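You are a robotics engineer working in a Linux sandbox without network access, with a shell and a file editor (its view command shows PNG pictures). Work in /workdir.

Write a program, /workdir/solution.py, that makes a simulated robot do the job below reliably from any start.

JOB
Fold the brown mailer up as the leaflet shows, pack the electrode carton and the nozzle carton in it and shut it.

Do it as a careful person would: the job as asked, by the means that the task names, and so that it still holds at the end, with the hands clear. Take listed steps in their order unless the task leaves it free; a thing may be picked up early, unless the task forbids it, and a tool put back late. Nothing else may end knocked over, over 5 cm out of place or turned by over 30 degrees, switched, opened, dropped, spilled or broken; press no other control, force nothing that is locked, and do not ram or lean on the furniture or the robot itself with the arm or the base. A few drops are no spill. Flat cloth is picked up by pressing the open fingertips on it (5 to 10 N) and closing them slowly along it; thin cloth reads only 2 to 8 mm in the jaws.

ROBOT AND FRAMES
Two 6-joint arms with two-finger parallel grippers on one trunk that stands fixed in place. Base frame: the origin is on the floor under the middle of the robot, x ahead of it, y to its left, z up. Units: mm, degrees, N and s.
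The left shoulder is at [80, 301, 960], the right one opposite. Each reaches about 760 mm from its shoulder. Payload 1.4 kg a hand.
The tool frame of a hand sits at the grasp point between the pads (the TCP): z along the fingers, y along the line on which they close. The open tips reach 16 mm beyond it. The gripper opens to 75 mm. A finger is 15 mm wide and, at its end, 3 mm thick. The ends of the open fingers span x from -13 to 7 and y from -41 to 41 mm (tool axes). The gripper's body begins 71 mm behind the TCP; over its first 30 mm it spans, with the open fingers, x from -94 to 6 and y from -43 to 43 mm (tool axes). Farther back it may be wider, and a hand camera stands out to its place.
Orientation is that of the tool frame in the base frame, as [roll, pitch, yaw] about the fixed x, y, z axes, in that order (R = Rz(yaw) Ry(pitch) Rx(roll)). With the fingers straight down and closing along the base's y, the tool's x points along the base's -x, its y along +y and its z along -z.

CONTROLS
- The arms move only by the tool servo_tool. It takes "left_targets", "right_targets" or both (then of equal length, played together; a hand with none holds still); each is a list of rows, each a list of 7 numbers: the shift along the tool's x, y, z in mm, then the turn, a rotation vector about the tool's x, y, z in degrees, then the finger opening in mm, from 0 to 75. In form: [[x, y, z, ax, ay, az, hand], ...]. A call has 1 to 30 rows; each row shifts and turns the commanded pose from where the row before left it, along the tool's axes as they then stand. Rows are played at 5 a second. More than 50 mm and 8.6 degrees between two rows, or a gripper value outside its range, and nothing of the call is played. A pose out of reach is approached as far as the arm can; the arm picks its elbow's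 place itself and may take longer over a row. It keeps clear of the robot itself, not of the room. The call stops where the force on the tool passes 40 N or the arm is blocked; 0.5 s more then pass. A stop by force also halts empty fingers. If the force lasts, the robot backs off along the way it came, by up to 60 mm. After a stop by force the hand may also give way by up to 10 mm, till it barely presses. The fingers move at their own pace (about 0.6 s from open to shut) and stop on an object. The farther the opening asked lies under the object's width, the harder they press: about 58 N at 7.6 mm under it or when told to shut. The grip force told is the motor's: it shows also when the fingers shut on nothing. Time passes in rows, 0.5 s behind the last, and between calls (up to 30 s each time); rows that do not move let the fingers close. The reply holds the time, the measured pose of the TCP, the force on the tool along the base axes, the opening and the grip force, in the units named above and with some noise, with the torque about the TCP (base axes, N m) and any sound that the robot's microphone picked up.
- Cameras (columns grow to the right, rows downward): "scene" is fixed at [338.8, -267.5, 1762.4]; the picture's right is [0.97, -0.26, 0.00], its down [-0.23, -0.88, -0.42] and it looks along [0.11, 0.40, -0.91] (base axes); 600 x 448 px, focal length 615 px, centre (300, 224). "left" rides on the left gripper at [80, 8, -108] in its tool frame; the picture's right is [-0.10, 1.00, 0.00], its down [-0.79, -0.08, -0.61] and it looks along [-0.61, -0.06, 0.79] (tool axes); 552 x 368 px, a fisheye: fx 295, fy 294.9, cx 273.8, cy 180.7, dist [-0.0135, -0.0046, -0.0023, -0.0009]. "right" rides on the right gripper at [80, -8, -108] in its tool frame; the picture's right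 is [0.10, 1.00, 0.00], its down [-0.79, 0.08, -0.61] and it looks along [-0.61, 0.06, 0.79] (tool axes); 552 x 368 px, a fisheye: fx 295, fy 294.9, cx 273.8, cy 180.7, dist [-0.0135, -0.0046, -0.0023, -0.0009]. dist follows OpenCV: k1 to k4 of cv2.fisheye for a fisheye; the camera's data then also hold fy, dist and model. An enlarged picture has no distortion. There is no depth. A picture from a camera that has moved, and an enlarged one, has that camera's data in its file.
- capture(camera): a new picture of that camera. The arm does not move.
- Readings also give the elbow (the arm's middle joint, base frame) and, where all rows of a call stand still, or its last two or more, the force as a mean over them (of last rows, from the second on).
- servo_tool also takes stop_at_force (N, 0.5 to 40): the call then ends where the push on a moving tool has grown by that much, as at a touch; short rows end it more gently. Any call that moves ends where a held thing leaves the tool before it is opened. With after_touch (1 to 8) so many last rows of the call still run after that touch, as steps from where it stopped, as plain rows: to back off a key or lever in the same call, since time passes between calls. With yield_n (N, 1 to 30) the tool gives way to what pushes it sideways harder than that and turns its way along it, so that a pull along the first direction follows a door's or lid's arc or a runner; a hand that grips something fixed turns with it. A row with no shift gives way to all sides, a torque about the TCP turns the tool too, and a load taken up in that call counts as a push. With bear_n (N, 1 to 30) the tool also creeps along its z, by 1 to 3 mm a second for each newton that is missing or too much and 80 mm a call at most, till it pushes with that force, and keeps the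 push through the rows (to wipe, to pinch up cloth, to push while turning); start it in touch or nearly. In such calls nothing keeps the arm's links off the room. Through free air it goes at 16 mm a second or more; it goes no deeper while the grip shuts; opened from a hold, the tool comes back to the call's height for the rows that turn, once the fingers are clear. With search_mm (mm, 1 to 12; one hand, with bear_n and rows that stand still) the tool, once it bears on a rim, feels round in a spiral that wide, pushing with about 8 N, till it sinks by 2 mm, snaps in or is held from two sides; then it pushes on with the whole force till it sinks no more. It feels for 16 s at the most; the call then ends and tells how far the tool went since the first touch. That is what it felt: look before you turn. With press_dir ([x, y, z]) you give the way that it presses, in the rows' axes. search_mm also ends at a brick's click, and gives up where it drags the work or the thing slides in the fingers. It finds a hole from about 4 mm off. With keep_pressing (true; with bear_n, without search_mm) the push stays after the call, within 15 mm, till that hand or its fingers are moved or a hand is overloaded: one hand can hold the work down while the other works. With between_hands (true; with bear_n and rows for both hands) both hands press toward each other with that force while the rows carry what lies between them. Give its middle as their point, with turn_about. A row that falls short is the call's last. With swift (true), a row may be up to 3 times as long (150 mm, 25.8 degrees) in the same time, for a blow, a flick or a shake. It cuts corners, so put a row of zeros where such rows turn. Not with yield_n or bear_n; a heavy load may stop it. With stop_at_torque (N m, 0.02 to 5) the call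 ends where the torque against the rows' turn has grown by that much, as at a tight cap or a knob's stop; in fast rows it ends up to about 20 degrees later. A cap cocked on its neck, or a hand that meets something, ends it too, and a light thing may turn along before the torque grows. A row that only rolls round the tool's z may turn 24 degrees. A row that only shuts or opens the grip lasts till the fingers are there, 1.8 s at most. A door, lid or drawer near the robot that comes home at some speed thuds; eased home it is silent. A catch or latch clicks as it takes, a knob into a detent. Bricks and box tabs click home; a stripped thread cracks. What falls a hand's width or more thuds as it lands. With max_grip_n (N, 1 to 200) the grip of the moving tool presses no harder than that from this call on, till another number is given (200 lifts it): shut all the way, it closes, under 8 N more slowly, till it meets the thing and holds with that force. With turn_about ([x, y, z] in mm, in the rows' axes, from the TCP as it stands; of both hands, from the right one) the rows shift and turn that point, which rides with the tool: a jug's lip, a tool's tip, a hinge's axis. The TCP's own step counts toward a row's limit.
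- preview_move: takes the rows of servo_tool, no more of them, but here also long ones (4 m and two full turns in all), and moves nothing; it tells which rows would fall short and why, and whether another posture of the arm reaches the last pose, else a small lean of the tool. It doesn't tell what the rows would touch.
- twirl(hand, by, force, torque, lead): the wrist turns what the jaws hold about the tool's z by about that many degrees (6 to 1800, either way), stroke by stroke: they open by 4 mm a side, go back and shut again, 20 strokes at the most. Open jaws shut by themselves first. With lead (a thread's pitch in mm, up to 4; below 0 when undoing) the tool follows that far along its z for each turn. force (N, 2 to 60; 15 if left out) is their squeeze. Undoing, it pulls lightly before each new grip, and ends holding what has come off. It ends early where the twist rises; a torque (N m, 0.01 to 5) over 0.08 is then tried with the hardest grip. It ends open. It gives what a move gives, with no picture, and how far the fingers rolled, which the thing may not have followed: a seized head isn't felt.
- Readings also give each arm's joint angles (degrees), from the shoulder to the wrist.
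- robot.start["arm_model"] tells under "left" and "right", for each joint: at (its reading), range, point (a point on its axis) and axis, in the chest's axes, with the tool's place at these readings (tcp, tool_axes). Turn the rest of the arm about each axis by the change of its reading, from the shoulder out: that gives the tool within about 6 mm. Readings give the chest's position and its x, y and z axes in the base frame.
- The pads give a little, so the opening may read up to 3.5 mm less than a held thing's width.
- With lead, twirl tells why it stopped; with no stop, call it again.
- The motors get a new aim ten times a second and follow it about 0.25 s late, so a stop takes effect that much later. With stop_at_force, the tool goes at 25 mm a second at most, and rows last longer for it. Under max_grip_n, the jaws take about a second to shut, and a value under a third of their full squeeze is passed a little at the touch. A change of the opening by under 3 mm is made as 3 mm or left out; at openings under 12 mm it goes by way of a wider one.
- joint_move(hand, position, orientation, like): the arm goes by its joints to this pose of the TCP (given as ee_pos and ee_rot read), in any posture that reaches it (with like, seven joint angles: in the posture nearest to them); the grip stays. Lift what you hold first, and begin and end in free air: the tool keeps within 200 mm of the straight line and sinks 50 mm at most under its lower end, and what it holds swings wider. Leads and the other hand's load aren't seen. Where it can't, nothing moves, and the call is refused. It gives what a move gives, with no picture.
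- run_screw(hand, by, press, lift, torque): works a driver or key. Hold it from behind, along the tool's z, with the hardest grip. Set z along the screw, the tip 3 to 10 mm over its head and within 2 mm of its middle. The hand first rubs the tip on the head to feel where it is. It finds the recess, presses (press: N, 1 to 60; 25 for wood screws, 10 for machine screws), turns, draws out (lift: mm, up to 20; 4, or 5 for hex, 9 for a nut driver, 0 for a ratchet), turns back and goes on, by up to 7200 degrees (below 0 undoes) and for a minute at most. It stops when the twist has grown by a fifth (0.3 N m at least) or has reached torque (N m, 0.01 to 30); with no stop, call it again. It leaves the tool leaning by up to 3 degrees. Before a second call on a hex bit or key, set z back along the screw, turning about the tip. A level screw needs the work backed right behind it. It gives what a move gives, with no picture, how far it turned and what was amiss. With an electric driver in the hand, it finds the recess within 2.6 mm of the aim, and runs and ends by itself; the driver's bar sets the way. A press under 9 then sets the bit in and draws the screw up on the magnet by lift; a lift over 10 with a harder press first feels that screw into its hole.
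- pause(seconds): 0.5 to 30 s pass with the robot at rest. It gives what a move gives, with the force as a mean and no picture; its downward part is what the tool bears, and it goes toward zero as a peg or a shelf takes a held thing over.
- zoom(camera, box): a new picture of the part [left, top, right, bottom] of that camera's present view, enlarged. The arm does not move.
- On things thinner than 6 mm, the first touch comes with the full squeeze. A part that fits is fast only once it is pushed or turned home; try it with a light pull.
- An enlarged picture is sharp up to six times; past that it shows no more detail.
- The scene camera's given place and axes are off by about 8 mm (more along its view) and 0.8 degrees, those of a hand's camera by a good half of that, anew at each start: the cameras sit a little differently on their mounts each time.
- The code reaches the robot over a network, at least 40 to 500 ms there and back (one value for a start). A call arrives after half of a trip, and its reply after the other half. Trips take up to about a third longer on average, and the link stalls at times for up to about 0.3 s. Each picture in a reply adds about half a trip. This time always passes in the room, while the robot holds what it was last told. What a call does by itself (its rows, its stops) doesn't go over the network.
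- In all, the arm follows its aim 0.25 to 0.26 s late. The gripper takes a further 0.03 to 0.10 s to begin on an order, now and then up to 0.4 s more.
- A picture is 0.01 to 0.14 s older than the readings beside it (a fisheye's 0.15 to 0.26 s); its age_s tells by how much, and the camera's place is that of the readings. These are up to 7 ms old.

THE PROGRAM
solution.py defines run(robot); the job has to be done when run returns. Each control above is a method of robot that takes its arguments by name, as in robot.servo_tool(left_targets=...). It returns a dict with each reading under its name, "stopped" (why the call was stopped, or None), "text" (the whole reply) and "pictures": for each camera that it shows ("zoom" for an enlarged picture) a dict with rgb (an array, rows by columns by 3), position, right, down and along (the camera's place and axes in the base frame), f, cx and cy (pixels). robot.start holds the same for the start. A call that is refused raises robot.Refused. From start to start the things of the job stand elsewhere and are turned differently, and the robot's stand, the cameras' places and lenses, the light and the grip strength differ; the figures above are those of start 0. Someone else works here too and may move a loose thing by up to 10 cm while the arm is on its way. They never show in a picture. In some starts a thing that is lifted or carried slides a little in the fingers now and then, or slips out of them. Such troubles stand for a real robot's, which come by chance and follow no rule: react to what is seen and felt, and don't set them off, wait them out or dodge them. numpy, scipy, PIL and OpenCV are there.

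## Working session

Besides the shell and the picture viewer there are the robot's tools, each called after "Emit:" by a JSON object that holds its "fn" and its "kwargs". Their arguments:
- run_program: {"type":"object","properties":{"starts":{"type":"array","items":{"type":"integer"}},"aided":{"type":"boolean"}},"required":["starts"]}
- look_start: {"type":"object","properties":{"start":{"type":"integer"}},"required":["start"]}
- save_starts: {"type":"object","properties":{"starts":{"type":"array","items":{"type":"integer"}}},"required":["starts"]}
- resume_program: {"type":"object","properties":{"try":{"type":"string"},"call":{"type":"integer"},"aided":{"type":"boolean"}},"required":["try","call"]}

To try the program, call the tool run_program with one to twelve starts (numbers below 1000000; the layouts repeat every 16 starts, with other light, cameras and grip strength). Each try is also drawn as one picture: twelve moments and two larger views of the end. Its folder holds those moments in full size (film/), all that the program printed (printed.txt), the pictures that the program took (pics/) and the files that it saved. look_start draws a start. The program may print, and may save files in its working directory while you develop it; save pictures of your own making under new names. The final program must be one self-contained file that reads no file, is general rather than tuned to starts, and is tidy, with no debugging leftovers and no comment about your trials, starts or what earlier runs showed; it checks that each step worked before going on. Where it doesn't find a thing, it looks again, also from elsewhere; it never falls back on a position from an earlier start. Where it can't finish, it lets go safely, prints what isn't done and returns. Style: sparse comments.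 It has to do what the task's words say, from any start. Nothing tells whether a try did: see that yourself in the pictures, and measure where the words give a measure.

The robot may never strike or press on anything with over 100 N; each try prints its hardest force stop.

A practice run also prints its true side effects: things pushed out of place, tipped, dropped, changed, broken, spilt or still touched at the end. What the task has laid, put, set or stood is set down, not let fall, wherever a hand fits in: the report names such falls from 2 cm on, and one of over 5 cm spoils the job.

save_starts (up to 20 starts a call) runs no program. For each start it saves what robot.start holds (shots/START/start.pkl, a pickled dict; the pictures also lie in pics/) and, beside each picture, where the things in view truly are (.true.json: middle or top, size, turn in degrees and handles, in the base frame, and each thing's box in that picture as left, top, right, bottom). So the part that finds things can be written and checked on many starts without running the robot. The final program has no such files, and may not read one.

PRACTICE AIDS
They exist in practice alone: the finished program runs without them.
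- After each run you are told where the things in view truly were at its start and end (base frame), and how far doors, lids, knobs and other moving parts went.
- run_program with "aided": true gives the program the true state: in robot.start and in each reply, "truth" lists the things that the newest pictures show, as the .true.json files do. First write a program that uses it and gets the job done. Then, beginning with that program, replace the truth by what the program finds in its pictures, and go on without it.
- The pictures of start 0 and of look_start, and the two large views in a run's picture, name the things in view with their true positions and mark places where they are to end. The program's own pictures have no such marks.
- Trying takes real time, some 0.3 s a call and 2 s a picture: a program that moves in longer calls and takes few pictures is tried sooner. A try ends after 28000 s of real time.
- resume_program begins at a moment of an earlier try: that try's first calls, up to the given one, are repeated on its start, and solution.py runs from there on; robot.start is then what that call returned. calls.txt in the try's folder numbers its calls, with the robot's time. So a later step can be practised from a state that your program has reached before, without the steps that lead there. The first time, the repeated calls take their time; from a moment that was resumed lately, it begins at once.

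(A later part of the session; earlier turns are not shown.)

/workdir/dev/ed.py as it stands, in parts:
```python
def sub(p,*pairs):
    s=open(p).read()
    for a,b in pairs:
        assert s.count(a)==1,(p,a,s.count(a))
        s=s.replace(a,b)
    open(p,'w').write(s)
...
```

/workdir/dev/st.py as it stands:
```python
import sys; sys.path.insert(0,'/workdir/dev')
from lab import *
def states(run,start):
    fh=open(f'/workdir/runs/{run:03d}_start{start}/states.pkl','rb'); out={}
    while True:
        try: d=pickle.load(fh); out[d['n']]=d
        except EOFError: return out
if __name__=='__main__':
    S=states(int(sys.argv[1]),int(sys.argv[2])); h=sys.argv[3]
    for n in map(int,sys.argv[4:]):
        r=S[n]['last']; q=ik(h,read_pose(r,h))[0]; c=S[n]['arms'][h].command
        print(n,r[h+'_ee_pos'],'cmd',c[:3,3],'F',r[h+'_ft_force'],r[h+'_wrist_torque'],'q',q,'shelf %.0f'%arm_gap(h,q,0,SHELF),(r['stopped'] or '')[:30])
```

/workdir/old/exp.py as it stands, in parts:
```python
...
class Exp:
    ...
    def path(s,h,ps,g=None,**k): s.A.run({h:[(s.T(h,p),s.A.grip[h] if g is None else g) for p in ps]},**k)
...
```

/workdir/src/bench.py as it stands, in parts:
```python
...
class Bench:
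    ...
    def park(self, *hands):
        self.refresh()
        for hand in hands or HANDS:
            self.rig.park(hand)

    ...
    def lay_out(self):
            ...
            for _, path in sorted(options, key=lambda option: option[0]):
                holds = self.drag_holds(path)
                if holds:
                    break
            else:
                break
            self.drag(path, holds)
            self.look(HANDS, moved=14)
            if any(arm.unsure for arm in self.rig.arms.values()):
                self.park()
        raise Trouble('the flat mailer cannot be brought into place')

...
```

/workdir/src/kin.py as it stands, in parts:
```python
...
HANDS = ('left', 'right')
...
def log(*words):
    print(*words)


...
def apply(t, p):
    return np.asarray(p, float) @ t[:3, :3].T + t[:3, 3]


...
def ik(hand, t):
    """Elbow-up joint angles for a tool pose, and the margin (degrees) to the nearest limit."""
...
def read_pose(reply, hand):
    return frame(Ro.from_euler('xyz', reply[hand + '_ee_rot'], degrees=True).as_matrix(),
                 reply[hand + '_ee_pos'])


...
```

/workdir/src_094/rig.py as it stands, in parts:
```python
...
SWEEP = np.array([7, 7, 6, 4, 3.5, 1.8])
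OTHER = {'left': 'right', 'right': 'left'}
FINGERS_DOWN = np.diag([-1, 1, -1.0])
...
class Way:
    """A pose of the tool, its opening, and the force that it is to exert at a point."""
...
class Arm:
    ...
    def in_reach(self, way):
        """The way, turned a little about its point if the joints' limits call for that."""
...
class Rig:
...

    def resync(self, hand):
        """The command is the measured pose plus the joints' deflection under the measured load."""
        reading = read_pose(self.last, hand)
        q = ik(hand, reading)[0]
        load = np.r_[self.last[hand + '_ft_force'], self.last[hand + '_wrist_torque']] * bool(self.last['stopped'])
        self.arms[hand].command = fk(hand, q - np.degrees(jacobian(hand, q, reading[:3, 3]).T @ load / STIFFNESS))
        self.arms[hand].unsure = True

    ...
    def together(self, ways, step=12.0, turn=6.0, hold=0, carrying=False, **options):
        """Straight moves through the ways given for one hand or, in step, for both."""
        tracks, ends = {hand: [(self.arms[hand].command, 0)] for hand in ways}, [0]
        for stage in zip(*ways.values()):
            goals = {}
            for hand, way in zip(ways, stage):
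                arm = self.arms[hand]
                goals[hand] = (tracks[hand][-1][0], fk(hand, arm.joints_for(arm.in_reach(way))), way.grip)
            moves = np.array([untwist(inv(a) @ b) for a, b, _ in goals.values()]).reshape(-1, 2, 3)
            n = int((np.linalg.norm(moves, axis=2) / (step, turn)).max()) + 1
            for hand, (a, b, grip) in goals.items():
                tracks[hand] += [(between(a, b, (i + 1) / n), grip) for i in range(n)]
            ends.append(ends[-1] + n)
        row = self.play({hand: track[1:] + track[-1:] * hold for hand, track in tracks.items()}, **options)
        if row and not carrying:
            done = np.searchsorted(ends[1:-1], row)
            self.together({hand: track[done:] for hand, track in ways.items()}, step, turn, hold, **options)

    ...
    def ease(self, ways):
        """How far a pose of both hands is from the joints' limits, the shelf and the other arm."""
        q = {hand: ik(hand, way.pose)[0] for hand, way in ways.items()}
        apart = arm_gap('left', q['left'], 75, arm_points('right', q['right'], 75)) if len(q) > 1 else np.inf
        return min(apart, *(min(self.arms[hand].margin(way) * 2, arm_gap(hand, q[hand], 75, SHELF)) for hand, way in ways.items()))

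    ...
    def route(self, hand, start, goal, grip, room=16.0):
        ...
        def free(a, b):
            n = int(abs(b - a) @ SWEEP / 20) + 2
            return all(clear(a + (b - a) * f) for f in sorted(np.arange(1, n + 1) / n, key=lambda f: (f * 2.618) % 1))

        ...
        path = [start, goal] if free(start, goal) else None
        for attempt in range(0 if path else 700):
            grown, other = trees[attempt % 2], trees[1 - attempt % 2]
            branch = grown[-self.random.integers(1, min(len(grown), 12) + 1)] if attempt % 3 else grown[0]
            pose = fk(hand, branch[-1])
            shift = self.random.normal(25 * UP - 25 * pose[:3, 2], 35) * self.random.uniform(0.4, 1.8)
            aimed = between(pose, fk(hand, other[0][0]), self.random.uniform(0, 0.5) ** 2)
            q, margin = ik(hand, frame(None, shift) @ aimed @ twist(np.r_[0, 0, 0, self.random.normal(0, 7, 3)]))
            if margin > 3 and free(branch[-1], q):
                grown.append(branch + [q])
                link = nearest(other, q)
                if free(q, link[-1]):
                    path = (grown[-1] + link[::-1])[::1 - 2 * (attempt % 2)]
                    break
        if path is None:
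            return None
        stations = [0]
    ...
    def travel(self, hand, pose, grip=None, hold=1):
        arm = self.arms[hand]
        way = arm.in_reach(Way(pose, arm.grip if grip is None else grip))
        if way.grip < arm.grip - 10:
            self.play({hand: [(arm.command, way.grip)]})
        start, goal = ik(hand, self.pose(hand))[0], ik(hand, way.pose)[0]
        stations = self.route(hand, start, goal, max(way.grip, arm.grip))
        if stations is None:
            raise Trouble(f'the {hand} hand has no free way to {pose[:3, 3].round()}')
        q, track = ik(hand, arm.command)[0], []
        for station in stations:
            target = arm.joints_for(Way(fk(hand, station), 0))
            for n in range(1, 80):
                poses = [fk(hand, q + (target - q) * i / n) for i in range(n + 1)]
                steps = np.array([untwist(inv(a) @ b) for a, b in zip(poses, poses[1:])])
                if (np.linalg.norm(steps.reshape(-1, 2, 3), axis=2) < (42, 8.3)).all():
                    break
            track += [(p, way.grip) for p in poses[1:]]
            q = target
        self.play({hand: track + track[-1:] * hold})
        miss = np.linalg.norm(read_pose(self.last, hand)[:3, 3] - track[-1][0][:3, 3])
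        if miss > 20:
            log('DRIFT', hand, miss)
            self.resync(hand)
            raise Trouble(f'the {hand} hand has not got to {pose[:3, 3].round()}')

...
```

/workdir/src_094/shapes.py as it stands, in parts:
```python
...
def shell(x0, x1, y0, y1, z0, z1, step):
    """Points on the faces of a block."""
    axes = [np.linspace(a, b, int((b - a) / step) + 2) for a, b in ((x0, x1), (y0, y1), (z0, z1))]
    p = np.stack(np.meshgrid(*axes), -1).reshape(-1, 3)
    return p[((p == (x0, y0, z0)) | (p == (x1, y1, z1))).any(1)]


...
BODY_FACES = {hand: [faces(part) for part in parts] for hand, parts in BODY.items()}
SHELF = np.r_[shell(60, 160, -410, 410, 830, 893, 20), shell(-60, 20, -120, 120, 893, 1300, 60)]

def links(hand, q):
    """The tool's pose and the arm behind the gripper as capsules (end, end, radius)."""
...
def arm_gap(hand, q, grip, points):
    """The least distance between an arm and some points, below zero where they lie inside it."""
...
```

```bash
cd /workdir && python3 - <<'E'
import sys; sys.path.insert(0,'/workdir/dev')
from st import *
S=states(99,114)
for n in range(304,318):
    r=S[n]['last']; h='right'; q=ik(h,read_pose(r,h))[0]
    print(n,r['t'],r['stopped'],[r[k] for k in r if 'reach' in k or 'short' in k]); 
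    print('   ',r[h+'_ee_pos'],r[h+'_ee_rot'],r[h+'_joint angles'],'cmd after',S[n+1]['arms'][h].command[:3,3], r[h+'_ft_force'],'elbow',r[h+'_elbow'],'shelf %.0f'%arm_gap(h,q,0,SHELF))
E
cat runs/099_start114/calls.txt | sed -n 306,314p; cat src/kin.py | sed -n 60,131p
```

```text
304 600.8 None []
    [324.4, -114.0, 881.4] [159.6, 27.9, -160.3] [25.5, 0.1, 0.0, 132.1, 18.2, 72.4, 5.4] cmd after [ 325.7 -113.5  882.6] [0.2, 0.4, 0.8] elbow [78.1, -291.0, 1224.1] shelf 43
305 606.5 None []
    [324.3, -114.1, 881.3] [159.6, 27.9, -160.3] [25.5, 0.1, 0.0, 132.1, 18.2, 72.4, 5.4] cmd after [ 325.7 -113.5  882.6] [-0.2, 0.2, -0.4] elbow [78.1, -291.0, 1224.1] shelf 43
306 608.5 None []
    [324.3, -114.1, 881.3] [159.6, 27.9, -160.3] [25.5, 0.1, 0.0, 132.1, 18.2, 72.4, 5.4] cmd after [ 325.7 -113.5  882.6] [-0.2, 0.4, -0.2] elbow [78.1, -291.0, 1224.1] shelf 43
307 609.6 None []
    [324.3, -114.1, 881.3] [159.6, 27.9, -160.3] [25.5, 0.1, 0.0, 132.1, 18.2, 72.4, 5.4] cmd after [ 325.7 -113.5  882.6] [-0.2, 0.2, -0.2] elbow [78.1, -291.0, 1224.1] shelf 43
308 610.8 None []
    [324.3, -114.1, 881.3] [159.6, 27.9, -160.3] [25.5, 0.1, 0.0, 132.1, 18.2, 72.4, 5.4] cmd after [ 325.7 -113.5  882.6] [0.3, 0.1, 0.3] elbow [78.1, -291.0, 1224.1] shelf 43
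309 611.8 None []
    [324.6, -113.9, 881.6] [159.3, 28.0, -160.4] [25.3, 0.1, 0.0, 132.1, 18.0, 72.1, 5.4] cmd after [ 325.7 -113.5  882.6] [-0.9, -0.3, -0.8] elbow [78.1, -291.0, 1224.1] shelf 43
310 613.5 None ["row 4 (row 4: the arm would meet the robot's body; short by 4.0 mm and 1.0 degrees)"]
    [241.2, -165.9, 945.2] [158.1, 41.4, -153.1] [17.8, -37.8, 0.0, 146.2, 33.4, 62.3, -7.7] cmd after [ 241.2 -165.9  945.2] [1.8, 0.2, 1.8] elbow [-74.8, -343.1, 1169.1] shelf 31
311 614.8 None []
    [241.0, -166.4, 944.7] [158.2, 41.5, -152.7] [17.6, -37.9, 0.0, 146.4, 33.5, 62.0, -8.2] cmd after [ 241.2 -165.9  945.2] [1.4, 1.3, 0.1] elbow [-76.0, -342.9, 1167.9] shelf 31
312 615.6 None ["row 1 (row 1: the arm would meet the robot's body; short by 9.0 mm and 0.0 degrees)"]
    [239.7, -166.7, 945.1] [158.2, 41.4, -152.7] [17.6, -38.1, 0.0, 146.3, 33.9, 62.0, -8.3] cmd after [ 239.7 -166.7  945.1] [0.5, 0.8, -1.1] elbow [-76.0, -342.9, 1167.9] shelf 30
313 616.8 None []
    [239.9, -166.9, 944.9] [158.2, 41.4, -152.7] [17.5, -38.1, 0.0, 146.3, 33.9, 62.0, -8.3] cmd after [ 239.7 -166.7  945.1] [-0.1, 0.6, -0.7] elbow [-76.0, -342.9, 1167.9] shelf 30
314 619.2 None []
    [239.9, -166.9, 945.0] [158.2, 41.4, -152.7] [17.5, -38.1, 0.0, 146.3, 33.9, 62.0, -8.3] cmd after [ 239.7 -166.7  945.1] [-1.0, 0.2, -0.6] elbow [-76.0, -342.9, 1167.9] shelf 30
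315 623.4 None []
    [239.9, -166.9, 945.0] [158.2, 41.4, -152.7] [17.5, -38.1, 0.0, 146.3, 33.9, 62.0, -8.3] cmd after [ 239.7 -166.7  945.1] [-0.8, 0.5, 0.2] elbow [-76.0, -342.9, 1167.9] shelf 30
316 626.6 None []
    [215.4, -504.1, 949.8] [-178.9, -0.6, 153.2] [-48.3, 5.9, 0.0, 105.4, 68.9, 91.3, -21.5] cmd after [ 214.8 -504.4  949.9] [2.4, -1.8, 1.5] elbow [91.1, -335.0, 1223.0] shelf 50
317 627.4 None []
    [215.1, -504.5, 949.7] [-178.9, -0.6, 153.2] [-48.4, 5.9, 0.0, 105.4, 68.8, 91.3, -21.6] cmd after [ 214.8 -504.4  949.9] [2.7, -0.7, 1.8] elbow [91.1, -335.0, 1223.0] shelf 50
306 608.5 s servo_tool
307 609.6 s servo_tool
308 610.8 s servo_tool
309 611.8 s servo_tool
310 613.5 s servo_tool
311 614.8 s servo_tool
312 615.6 s servo_tool
313 616.8 s servo_tool
314 619.2 s servo_tool


def yaw_of(t):
    return np.degrees(np.arctan2(t[1, 0], t[0, 0]))


def wrap(a, period=360.0):
    return (a + period / 2) % period - period / 2


def joint_axes(hand):
    s = SIDE[hand]
    points = np.array([[60, 0, 919], [80, 0, 960], [80, 0, 1224], [325, 0, 1284],
                       [364.5, 0, 1210], [325, 0, 1174.7]]) + [0, 300 * s, 0]
    axes = np.array([[0, 0, -s], [0, 1, 0], [0, 1, 0], [0, 1, 0], [s, 0, 0], [0, 0, s]])
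    return points, axes, frame(np.diag([-1, 1, -1.0]), (281, 300 * s, 1043.7))


def fk(hand, q, full=False):
    points, axes, tool = joint_axes(hand)
    t, ps, axs = np.eye(4), [], []
    for p, a, d in zip(points, axes, q - Q_REF):
        ps.append(apply(t, p))
        axs.append(t[:3, :3] @ a)
        t = t @ about(p, a, d)
    return (t @ tool, np.array(ps), np.array(axs)) if full else t @ tool


def ik(hand, t):
    """Elbow-up joint angles for a tool pose, and the margin (degrees) to the nearest limit."""
    s = SIDE[hand]
    r = t[:3, :3]
    wrist = apply(t, (-44, 0, -166.3)) - (60, 300 * s, 960)
    heading = np.degrees(np.arctan2(wrist[1], wrist[0]))
    m = rot(UP, -heading) @ r @ np.diag([-1, 1, -1.0])
    pitch, roll, spin = Ro.from_matrix(m).as_euler('YXZ', degrees=True)
    u = np.hypot(wrist[0], wrist[1]) - 20 + 74 * np.sin(np.radians(pitch))
    v = wrist[2] + 74 * np.cos(np.radians(pitch))
    d, fore = np.hypot(u, v), np.hypot(245, 60)
    c = (d * d - 264 ** 2 - fore ** 2) / (2 * 264 * fore)
    bend = np.arccos(np.clip(c, -1, 1))
    q2 = np.degrees(np.arctan2(u, v) - np.arctan2(fore * np.sin(bend), 264 + fore * np.cos(bend)))
    q3 = np.degrees(bend) + 13.76
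    q = np.array([-s * heading, q2, q3, 180 + pitch - q2 - q3, 90 + s * roll, s * spin])
    return q, joint_margin(q) - max(0.0, d - 264 - fore)


def joint_margin(q):
    return min((q - Q_LO).min(), (Q_HI - q).min(), q[2] - 30)


def read_pose(reply, hand):
    return frame(Ro.from_euler('xyz', reply[hand + '_ee_rot'], degrees=True).as_matrix(),
                 reply[hand + '_ee_pos'])


def between(a, b, f):
    turn = Ro.from_matrix(a[:3, :3].T @ b[:3, :3]).as_rotvec()
    return frame(a[:3, :3] @ Ro.from_rotvec(turn * f).as_matrix(), a[:3, 3] + f * (b[:3, 3] - a[:3, 3]))


def aim(along, back):
    """Tool axes with the fingers along one direction and the camera side toward another."""
    z = unit(along)
    x = unit(np.asarray(back, float) - z * (z @ back))
    return np.column_stack([x, np.cross(z, x), z])


def jacobian(hand, q, point):
    """Metres of a point's motion, and turn, for each radian of each joint."""
    _, p, a = fk(hand, q, True)
    return np.vstack([np.cross(a, (point - p) / 1000).T, a.T])
```

```bash
cd /workdir && python3 - <<'E'
import sys; sys.path.insert(0,'dev')
from ed import sub
sub('src/bench.py',('''            if any(arm.unsure for arm in self.rig.arms.values()):
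                self.park()
''',''))
sub('src/rig.py',("if margin > 3 and free(branch[-1], q):","if margin > 3 and q[2] < MOST_BENT and free(branch[-1], q):"),
("OTHER = {","MOST_BENT = 138\nOTHER = {"),
('''        arm = self.arms[hand]
        way = arm.in_reach(Way(pose, arm.grip if grip is None else grip))
''','''        arm = self.arms[hand]
        if arm.unsure and self.lag(hand) > 15:
            self.resync(hand)
        way = arm.in_reach(Way(pose, arm.grip if grip is None else grip))
'''),
('''        miss = np.linalg.norm(read_pose(self.last, hand)[:3, 3] - track[-1][0][:3, 3])
        if miss > 20:
''','''        miss = np.linalg.norm(read_pose(self.last, hand)[:3, 3] - track[-1][0][:3, 3])
        if miss > 20:
'''),
('''    def resync(self, hand):''','''    def lag(self, hand):
        return np.linalg.norm((read_pose(self.last, hand) - self.arms[hand].command)[:3, 3])

    def resync(self, hand):'''))
E
grep -n "Q_LO\|Q_HI" src/kin.py | head -3
python3 - <<'E'
import sys; sys.path.insert(0,'/workdir/dev')
from st import *
# how bent does the elbow get at the ends of calls, and how large is the lag before travels
m=[]
for st in (108,96,104,118,121,125):
    S=states(99,st)
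    q=np.array([[S[n]['last'][h+'_joint angles'][3] for h in HANDS] for n in S if 'left_joint angles' in S[n]['last']])
    print(st,q.max(0),(q>138).sum(0))
E
python3 dev/build.py; wc -l solution.py; python3 -m pyflakes solution.py 2>&1 | head
```

```text
7:Q_LO = np.array([-148, -88, 2, -88, 2, -118.0])
8:Q_HI = np.array([173, 118, 175, 88, 178, 118.0])
108:    return min((q - Q_LO).min(), (Q_HI - q).min(), q[2] - 30)
108 [143.8 153.2] [4 4]
96 [145. 153.] [3 9]
104 [153.9 152.7] [ 9 14]
118 [145.  152.9] [5 8]
121 [144.6 152.4] [5 9]
125 [144.7 152.9] [3 4]
unused: [] left: ["            print(f'Looking again: {trouble}.')", "        print('The mailer is folded, packed and shut.')", "        print(f'Giving up: {trouble}. Not done:', ', '.join(step[0] for step in steps) + '.')"]
1990 lines; longest 159
1989 solution.py
python3.13: No module named pyflakes
```

```bash
cd /workdir && python3 - <<'E'
import sys; sys.path.insert(0,'/workdir/dev')
from st import *
import re
for d in sorted(glob.glob('/workdir/runs/*_start*')):
    run,st=map(int,re.findall(r'(\d+)_start(\d+)',d)[0])
    if run<60 or not os.path.exists(d+'/log.txt') or "robot's body" not in open(d+'/log.txt').read(): continue
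    S=states(run,st)
    for n,s in S.items():
        r=s['last']
        for h in HANDS:
            k=f'{h} hand out of reach, approached as far as the arm can'
            if "robot's body" in str(r.get(k)):
                P=read_pose(r,h); q=ik(h,P)[0]; tool,caps=links(h,q)
                print(run,st,n,h[0],q.round(),'cam',apply(P,(90,8*SIDE[h],-118)).round(),'wrist',caps[0][1].round(),'elbow',np.round(r[h+'_elbow']),'shelf %.0f'%arm_gap(h,q,0,SHELF))
E
```

```text
67 40 56 r [ 98.  30.  74.  71. 100.  91.] cam [-122.   90. 1043.] wrist [   0.  107. 1115.] elbow [  38. -150. 1189.] shelf -22
83 72 544 r [ 44.   7. 148. -17.  70. -70.] cam [ 341. -173.  880.] wrist [ 245. -119.  971.] elbow [  97. -264. 1222.] shelf 34
86 86 55 l [ 34.  25. 132.   3.  87.  34.] cam [198. 122. 846.] wrist [314. 127. 928.] elbow [ 168.  226. 1200.] shelf 18
86 86 56 l [ 34.  25. 132.   3.  87.  34.] cam [197. 121. 846.] wrist [314. 127. 928.] elbow [ 168.  227. 1200.] shelf 17
99 114 310 r [ 18. -38. 146.  33.  62.  -8.] cam [ 141. -274.  966.] wrist [ 208. -252. 1090.] elbow [ -75. -343. 1169.] shelf 31
99 114 312 r [ 18. -38. 146.  34.  62.  -8.] cam [ 141. -276.  966.] wrist [ 207. -253. 1090.] elbow [ -76. -343. 1168.] shelf 30
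99 118 56 l [ 34.  25. 132.   3.  88.  34.] cam [198. 122. 846.] wrist [314. 127. 928.] elbow [ 168.  226. 1200.] shelf 17
99 118 57 l [ 34.  25. 132.   3.  87.  33.] cam [198. 122. 846.] wrist [314. 127. 928.] elbow [ 168.  226. 1200.] shelf 18
```

```bash
cd /workdir && python3 - <<'E'
import sys; sys.path.insert(0,'dev')
from ed import sub
sub('src/rig.py',("if margin > 3 and q[2] < MOST_BENT and free(branch[-1], q):","if margin > 3 and free(branch[-1], q):"),
("MOST_BENT = 138\n",""),
('''        miss = np.linalg.norm(read_pose(self.last, hand)[:3, 3] - track[-1][0][:3, 3])
        if miss > 20:
            log('DRIFT', hand, miss)
''','''        if np.linalg.norm((read_pose(self.last, hand) - track[-1][0])[:3, 3]) > 20:
            log('DRIFT', hand)
'''))
sub('src/shapes.py',("SHELF = np.r_[shell(60, 160, -410, 410, 830, 893, 20), shell(-60, 20, -120, 120, 893, 1300, 60)]",
"SHELF = np.r_[shell(60, 160, -410, 410, 830, 893, 20), shell(-60, 20, -120, 120, 893, 1300, 60),\n              shell(40, 125, 260, 342, 893, 1000, 25), shell(40, 125, -342, -260, 893, 1000, 25)]"))
E
sed -i 's/\bSHELF\b/TRUNK/g' src/*.py dev/*.py; sed -i "s/the joints' limits, the shelf and the other arm/the joints' limits, the trunk and the other arm/" src/rig.py; grep -n -i "shelf" src/*.py
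for l in 2 6 9 12; do (python3 dev/dry2.py $l > /tmp/dry$l.txt 2>&1 &) ; done; sleep 100; tail -n 6 /tmp/dry{2,6,9,12}.txt; python3 dev/build.py; rm -rf src_100; cp -r src src_100; cp solution.py sol_100.py; diff sol_095.py solution.py
```

```text
src/eyes.py:55:        view = View(*shot.camera(self.errors(shot.name)), SHELF_PARTS + arms)
src/see.py:240:SHELF_PARTS = [block(*xs, y, y + 28, z, z + 33) for xs in ((-60, 70), (70, 130), (130, 163)) for y in range(-420, 420, 28) for z in (830, 862)]
==> /tmp/dry2.txt <==

==> /tmp/dry6.txt <==

==> /tmp/dry9.txt <==

==> /tmp/dry12.txt <==
unused: [] left: ["            print(f'Looking again: {trouble}.')", "        print('The mailer is folded, packed and shut.')", "        print(f'Giving up: {trouble}. Not done:', ', '.join(step[0] for step in steps) + '.')"]
1989 lines; longest 159
238c238,239
< SHELF = np.r_[shell(60, 160, -410, 410, 830, 893, 20), shell(-60, 20, -120, 120, 893, 1300, 60)]
---
> TRUNK = np.r_[shell(60, 160, -410, 410, 830, 893, 20), shell(-60, 20, -120, 120, 893, 1300, 60),
>               shell(40, 125, 260, 342, 893, 1000, 25), shell(40, 125, -342, -260, 893, 1000, 25)]
382a384,386
>     def lag(self, hand):
>         return np.linalg.norm((read_pose(self.last, hand) - self.arms[hand].command)[:3, 3])
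> 
457c461
<         """How far a pose of both hands is from the joints' limits, the shelf and the other arm."""
---
>         """How far a pose of both hands is from the joints' limits, the trunk and the other arm."""
460c464
<         return min(apart, *(min(self.arms[hand].margin(way) * 2, arm_gap(hand, q[hand], 75, SHELF)) for hand, way in ways.items()))
---
>         return min(apart, *(min(self.arms[hand].margin(way) * 2, arm_gap(hand, q[hand], 75, TRUNK)) for hand, way in ways.items()))
465c469
<         return np.concatenate([self.things, SHELF, arm_points(other, q, self.width(other), 12)])
---
>         return np.concatenate([self.things, TRUNK, arm_points(other, q, self.width(other), 12)])
512a517,518
>         if arm.unsure and self.lag(hand) > 15:
>             self.resync(hand)
531,532c537
<         miss = np.linalg.norm(read_pose(self.last, hand)[:3, 3] - track[-1][0][:3, 3])
<         if miss > 20:
---
>         if np.linalg.norm((read_pose(self.last, hand) - track[-1][0])[:3, 3]) > 20:
1589,1590c1594,1597
<     def square_up(self, s):
<         """Sets the back wall upright: while it leans out, its ear stands too high for the side flap to curl over it."""
---
>     def square_up(self, s, wall):
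>         """Sets a long wall upright: while it leans out, its ear stands too high for the side flap to curl over it."""
>         y, axes = {'front': (-1, stance(-60, 35, 0, s)), 'back': (1, stance(12, 60, 265, s))}[wall]
> 
1592c1599
<             return self.behind('back', {'back': 90}, (60 * s, 96), stance(12, 60, 265, s), gap, push)
---
>             return self.behind(wall, {wall: 90}, (60 * s, 96 * y), axes, gap, push)
1594,1595c1601,1602
<         self.approach(END[s], at(18), back=(15 * s, 3, 10))
<         self.rig.move(END[s], [at(18), at(0, 4)], step=8, hold=3)
---
>         self.approach(END[s], at(18), back=(15 * s, 3 * y, 10))
>         self.rig.move(END[s], [at(18), at(-2, 4)], step=8, hold=3)
1597,1598c1604,1605
<         self.folds['back'] = 89
<         self.let_go(END[s], (30 * s, 5, 20))
---
>         self.folds[wall] = 89
>         self.let_go(END[s], (30 * s, 5 * y, 20))
1605,1606c1612,1614
<         if self.folds['back'] < 88:
<             self.square_up(s)
---
>         if self.folds.get(f'{END[-s]} outer', 0) < 75:
>             self.square_up(s, 'front')
>             self.square_up(s, 'back')
```

```bash
cd /workdir && for i in $(seq 60); do pgrep -f dev/dry2.py >/dev/null || break; sleep 5; done; tail -n 6 /tmp/dry{2,6,9,12}.txt
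```

```text
==> /tmp/dry2.txt <==
laying the mailer out 157 drag {'table': -7} drag {'table': -9} drag {'table': -6} drag {'table': -8} drag {'table': -6} drag {'table': -8}
the left side wall 490 lock {'other': 11}
the right side wall 555 lock {'other': 11}
packing the nozzle carton 758 park {'limit': 4}
the left wing and the tuck flap 885 bend_tuck {'other': 9}
cpu 115

==> /tmp/dry6.txt <==
the front wall 282 approach {'limit': 3}
turning the mailer 315 approach {'limit': 3} park {'limit': 4}
the left side wall 491 lock {'other': 11}
the right side wall 555 lock {'other': 11}
the left wing and the tuck flap 884 bend_tuck {'other': 9}
cpu 122

==> /tmp/dry9.txt <==
the front wall 249 approach {'limit': 3}
turning the mailer 282 approach {'limit': 3} park {'limit': 4}
the left side wall 458 lock {'other': 11}
the right side wall 522 lock {'other': 11}
the left wing and the tuck flap 851 bend_tuck {'other': 9}
cpu 117

==> /tmp/dry12.txt <==
laying the mailer out 157 drag {'table': -7} drag {'table': -9} drag {'table': -6} drag {'table': -8} drag {'table': -8}
the left side wall 490 lock {'other': 11}
the right side wall 555 lock {'other': 11}
packing the nozzle carton 758 park {'limit': 4}
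the left wing and the tuck flap 885 bend_tuck {'other': 9}
cpu 116
```

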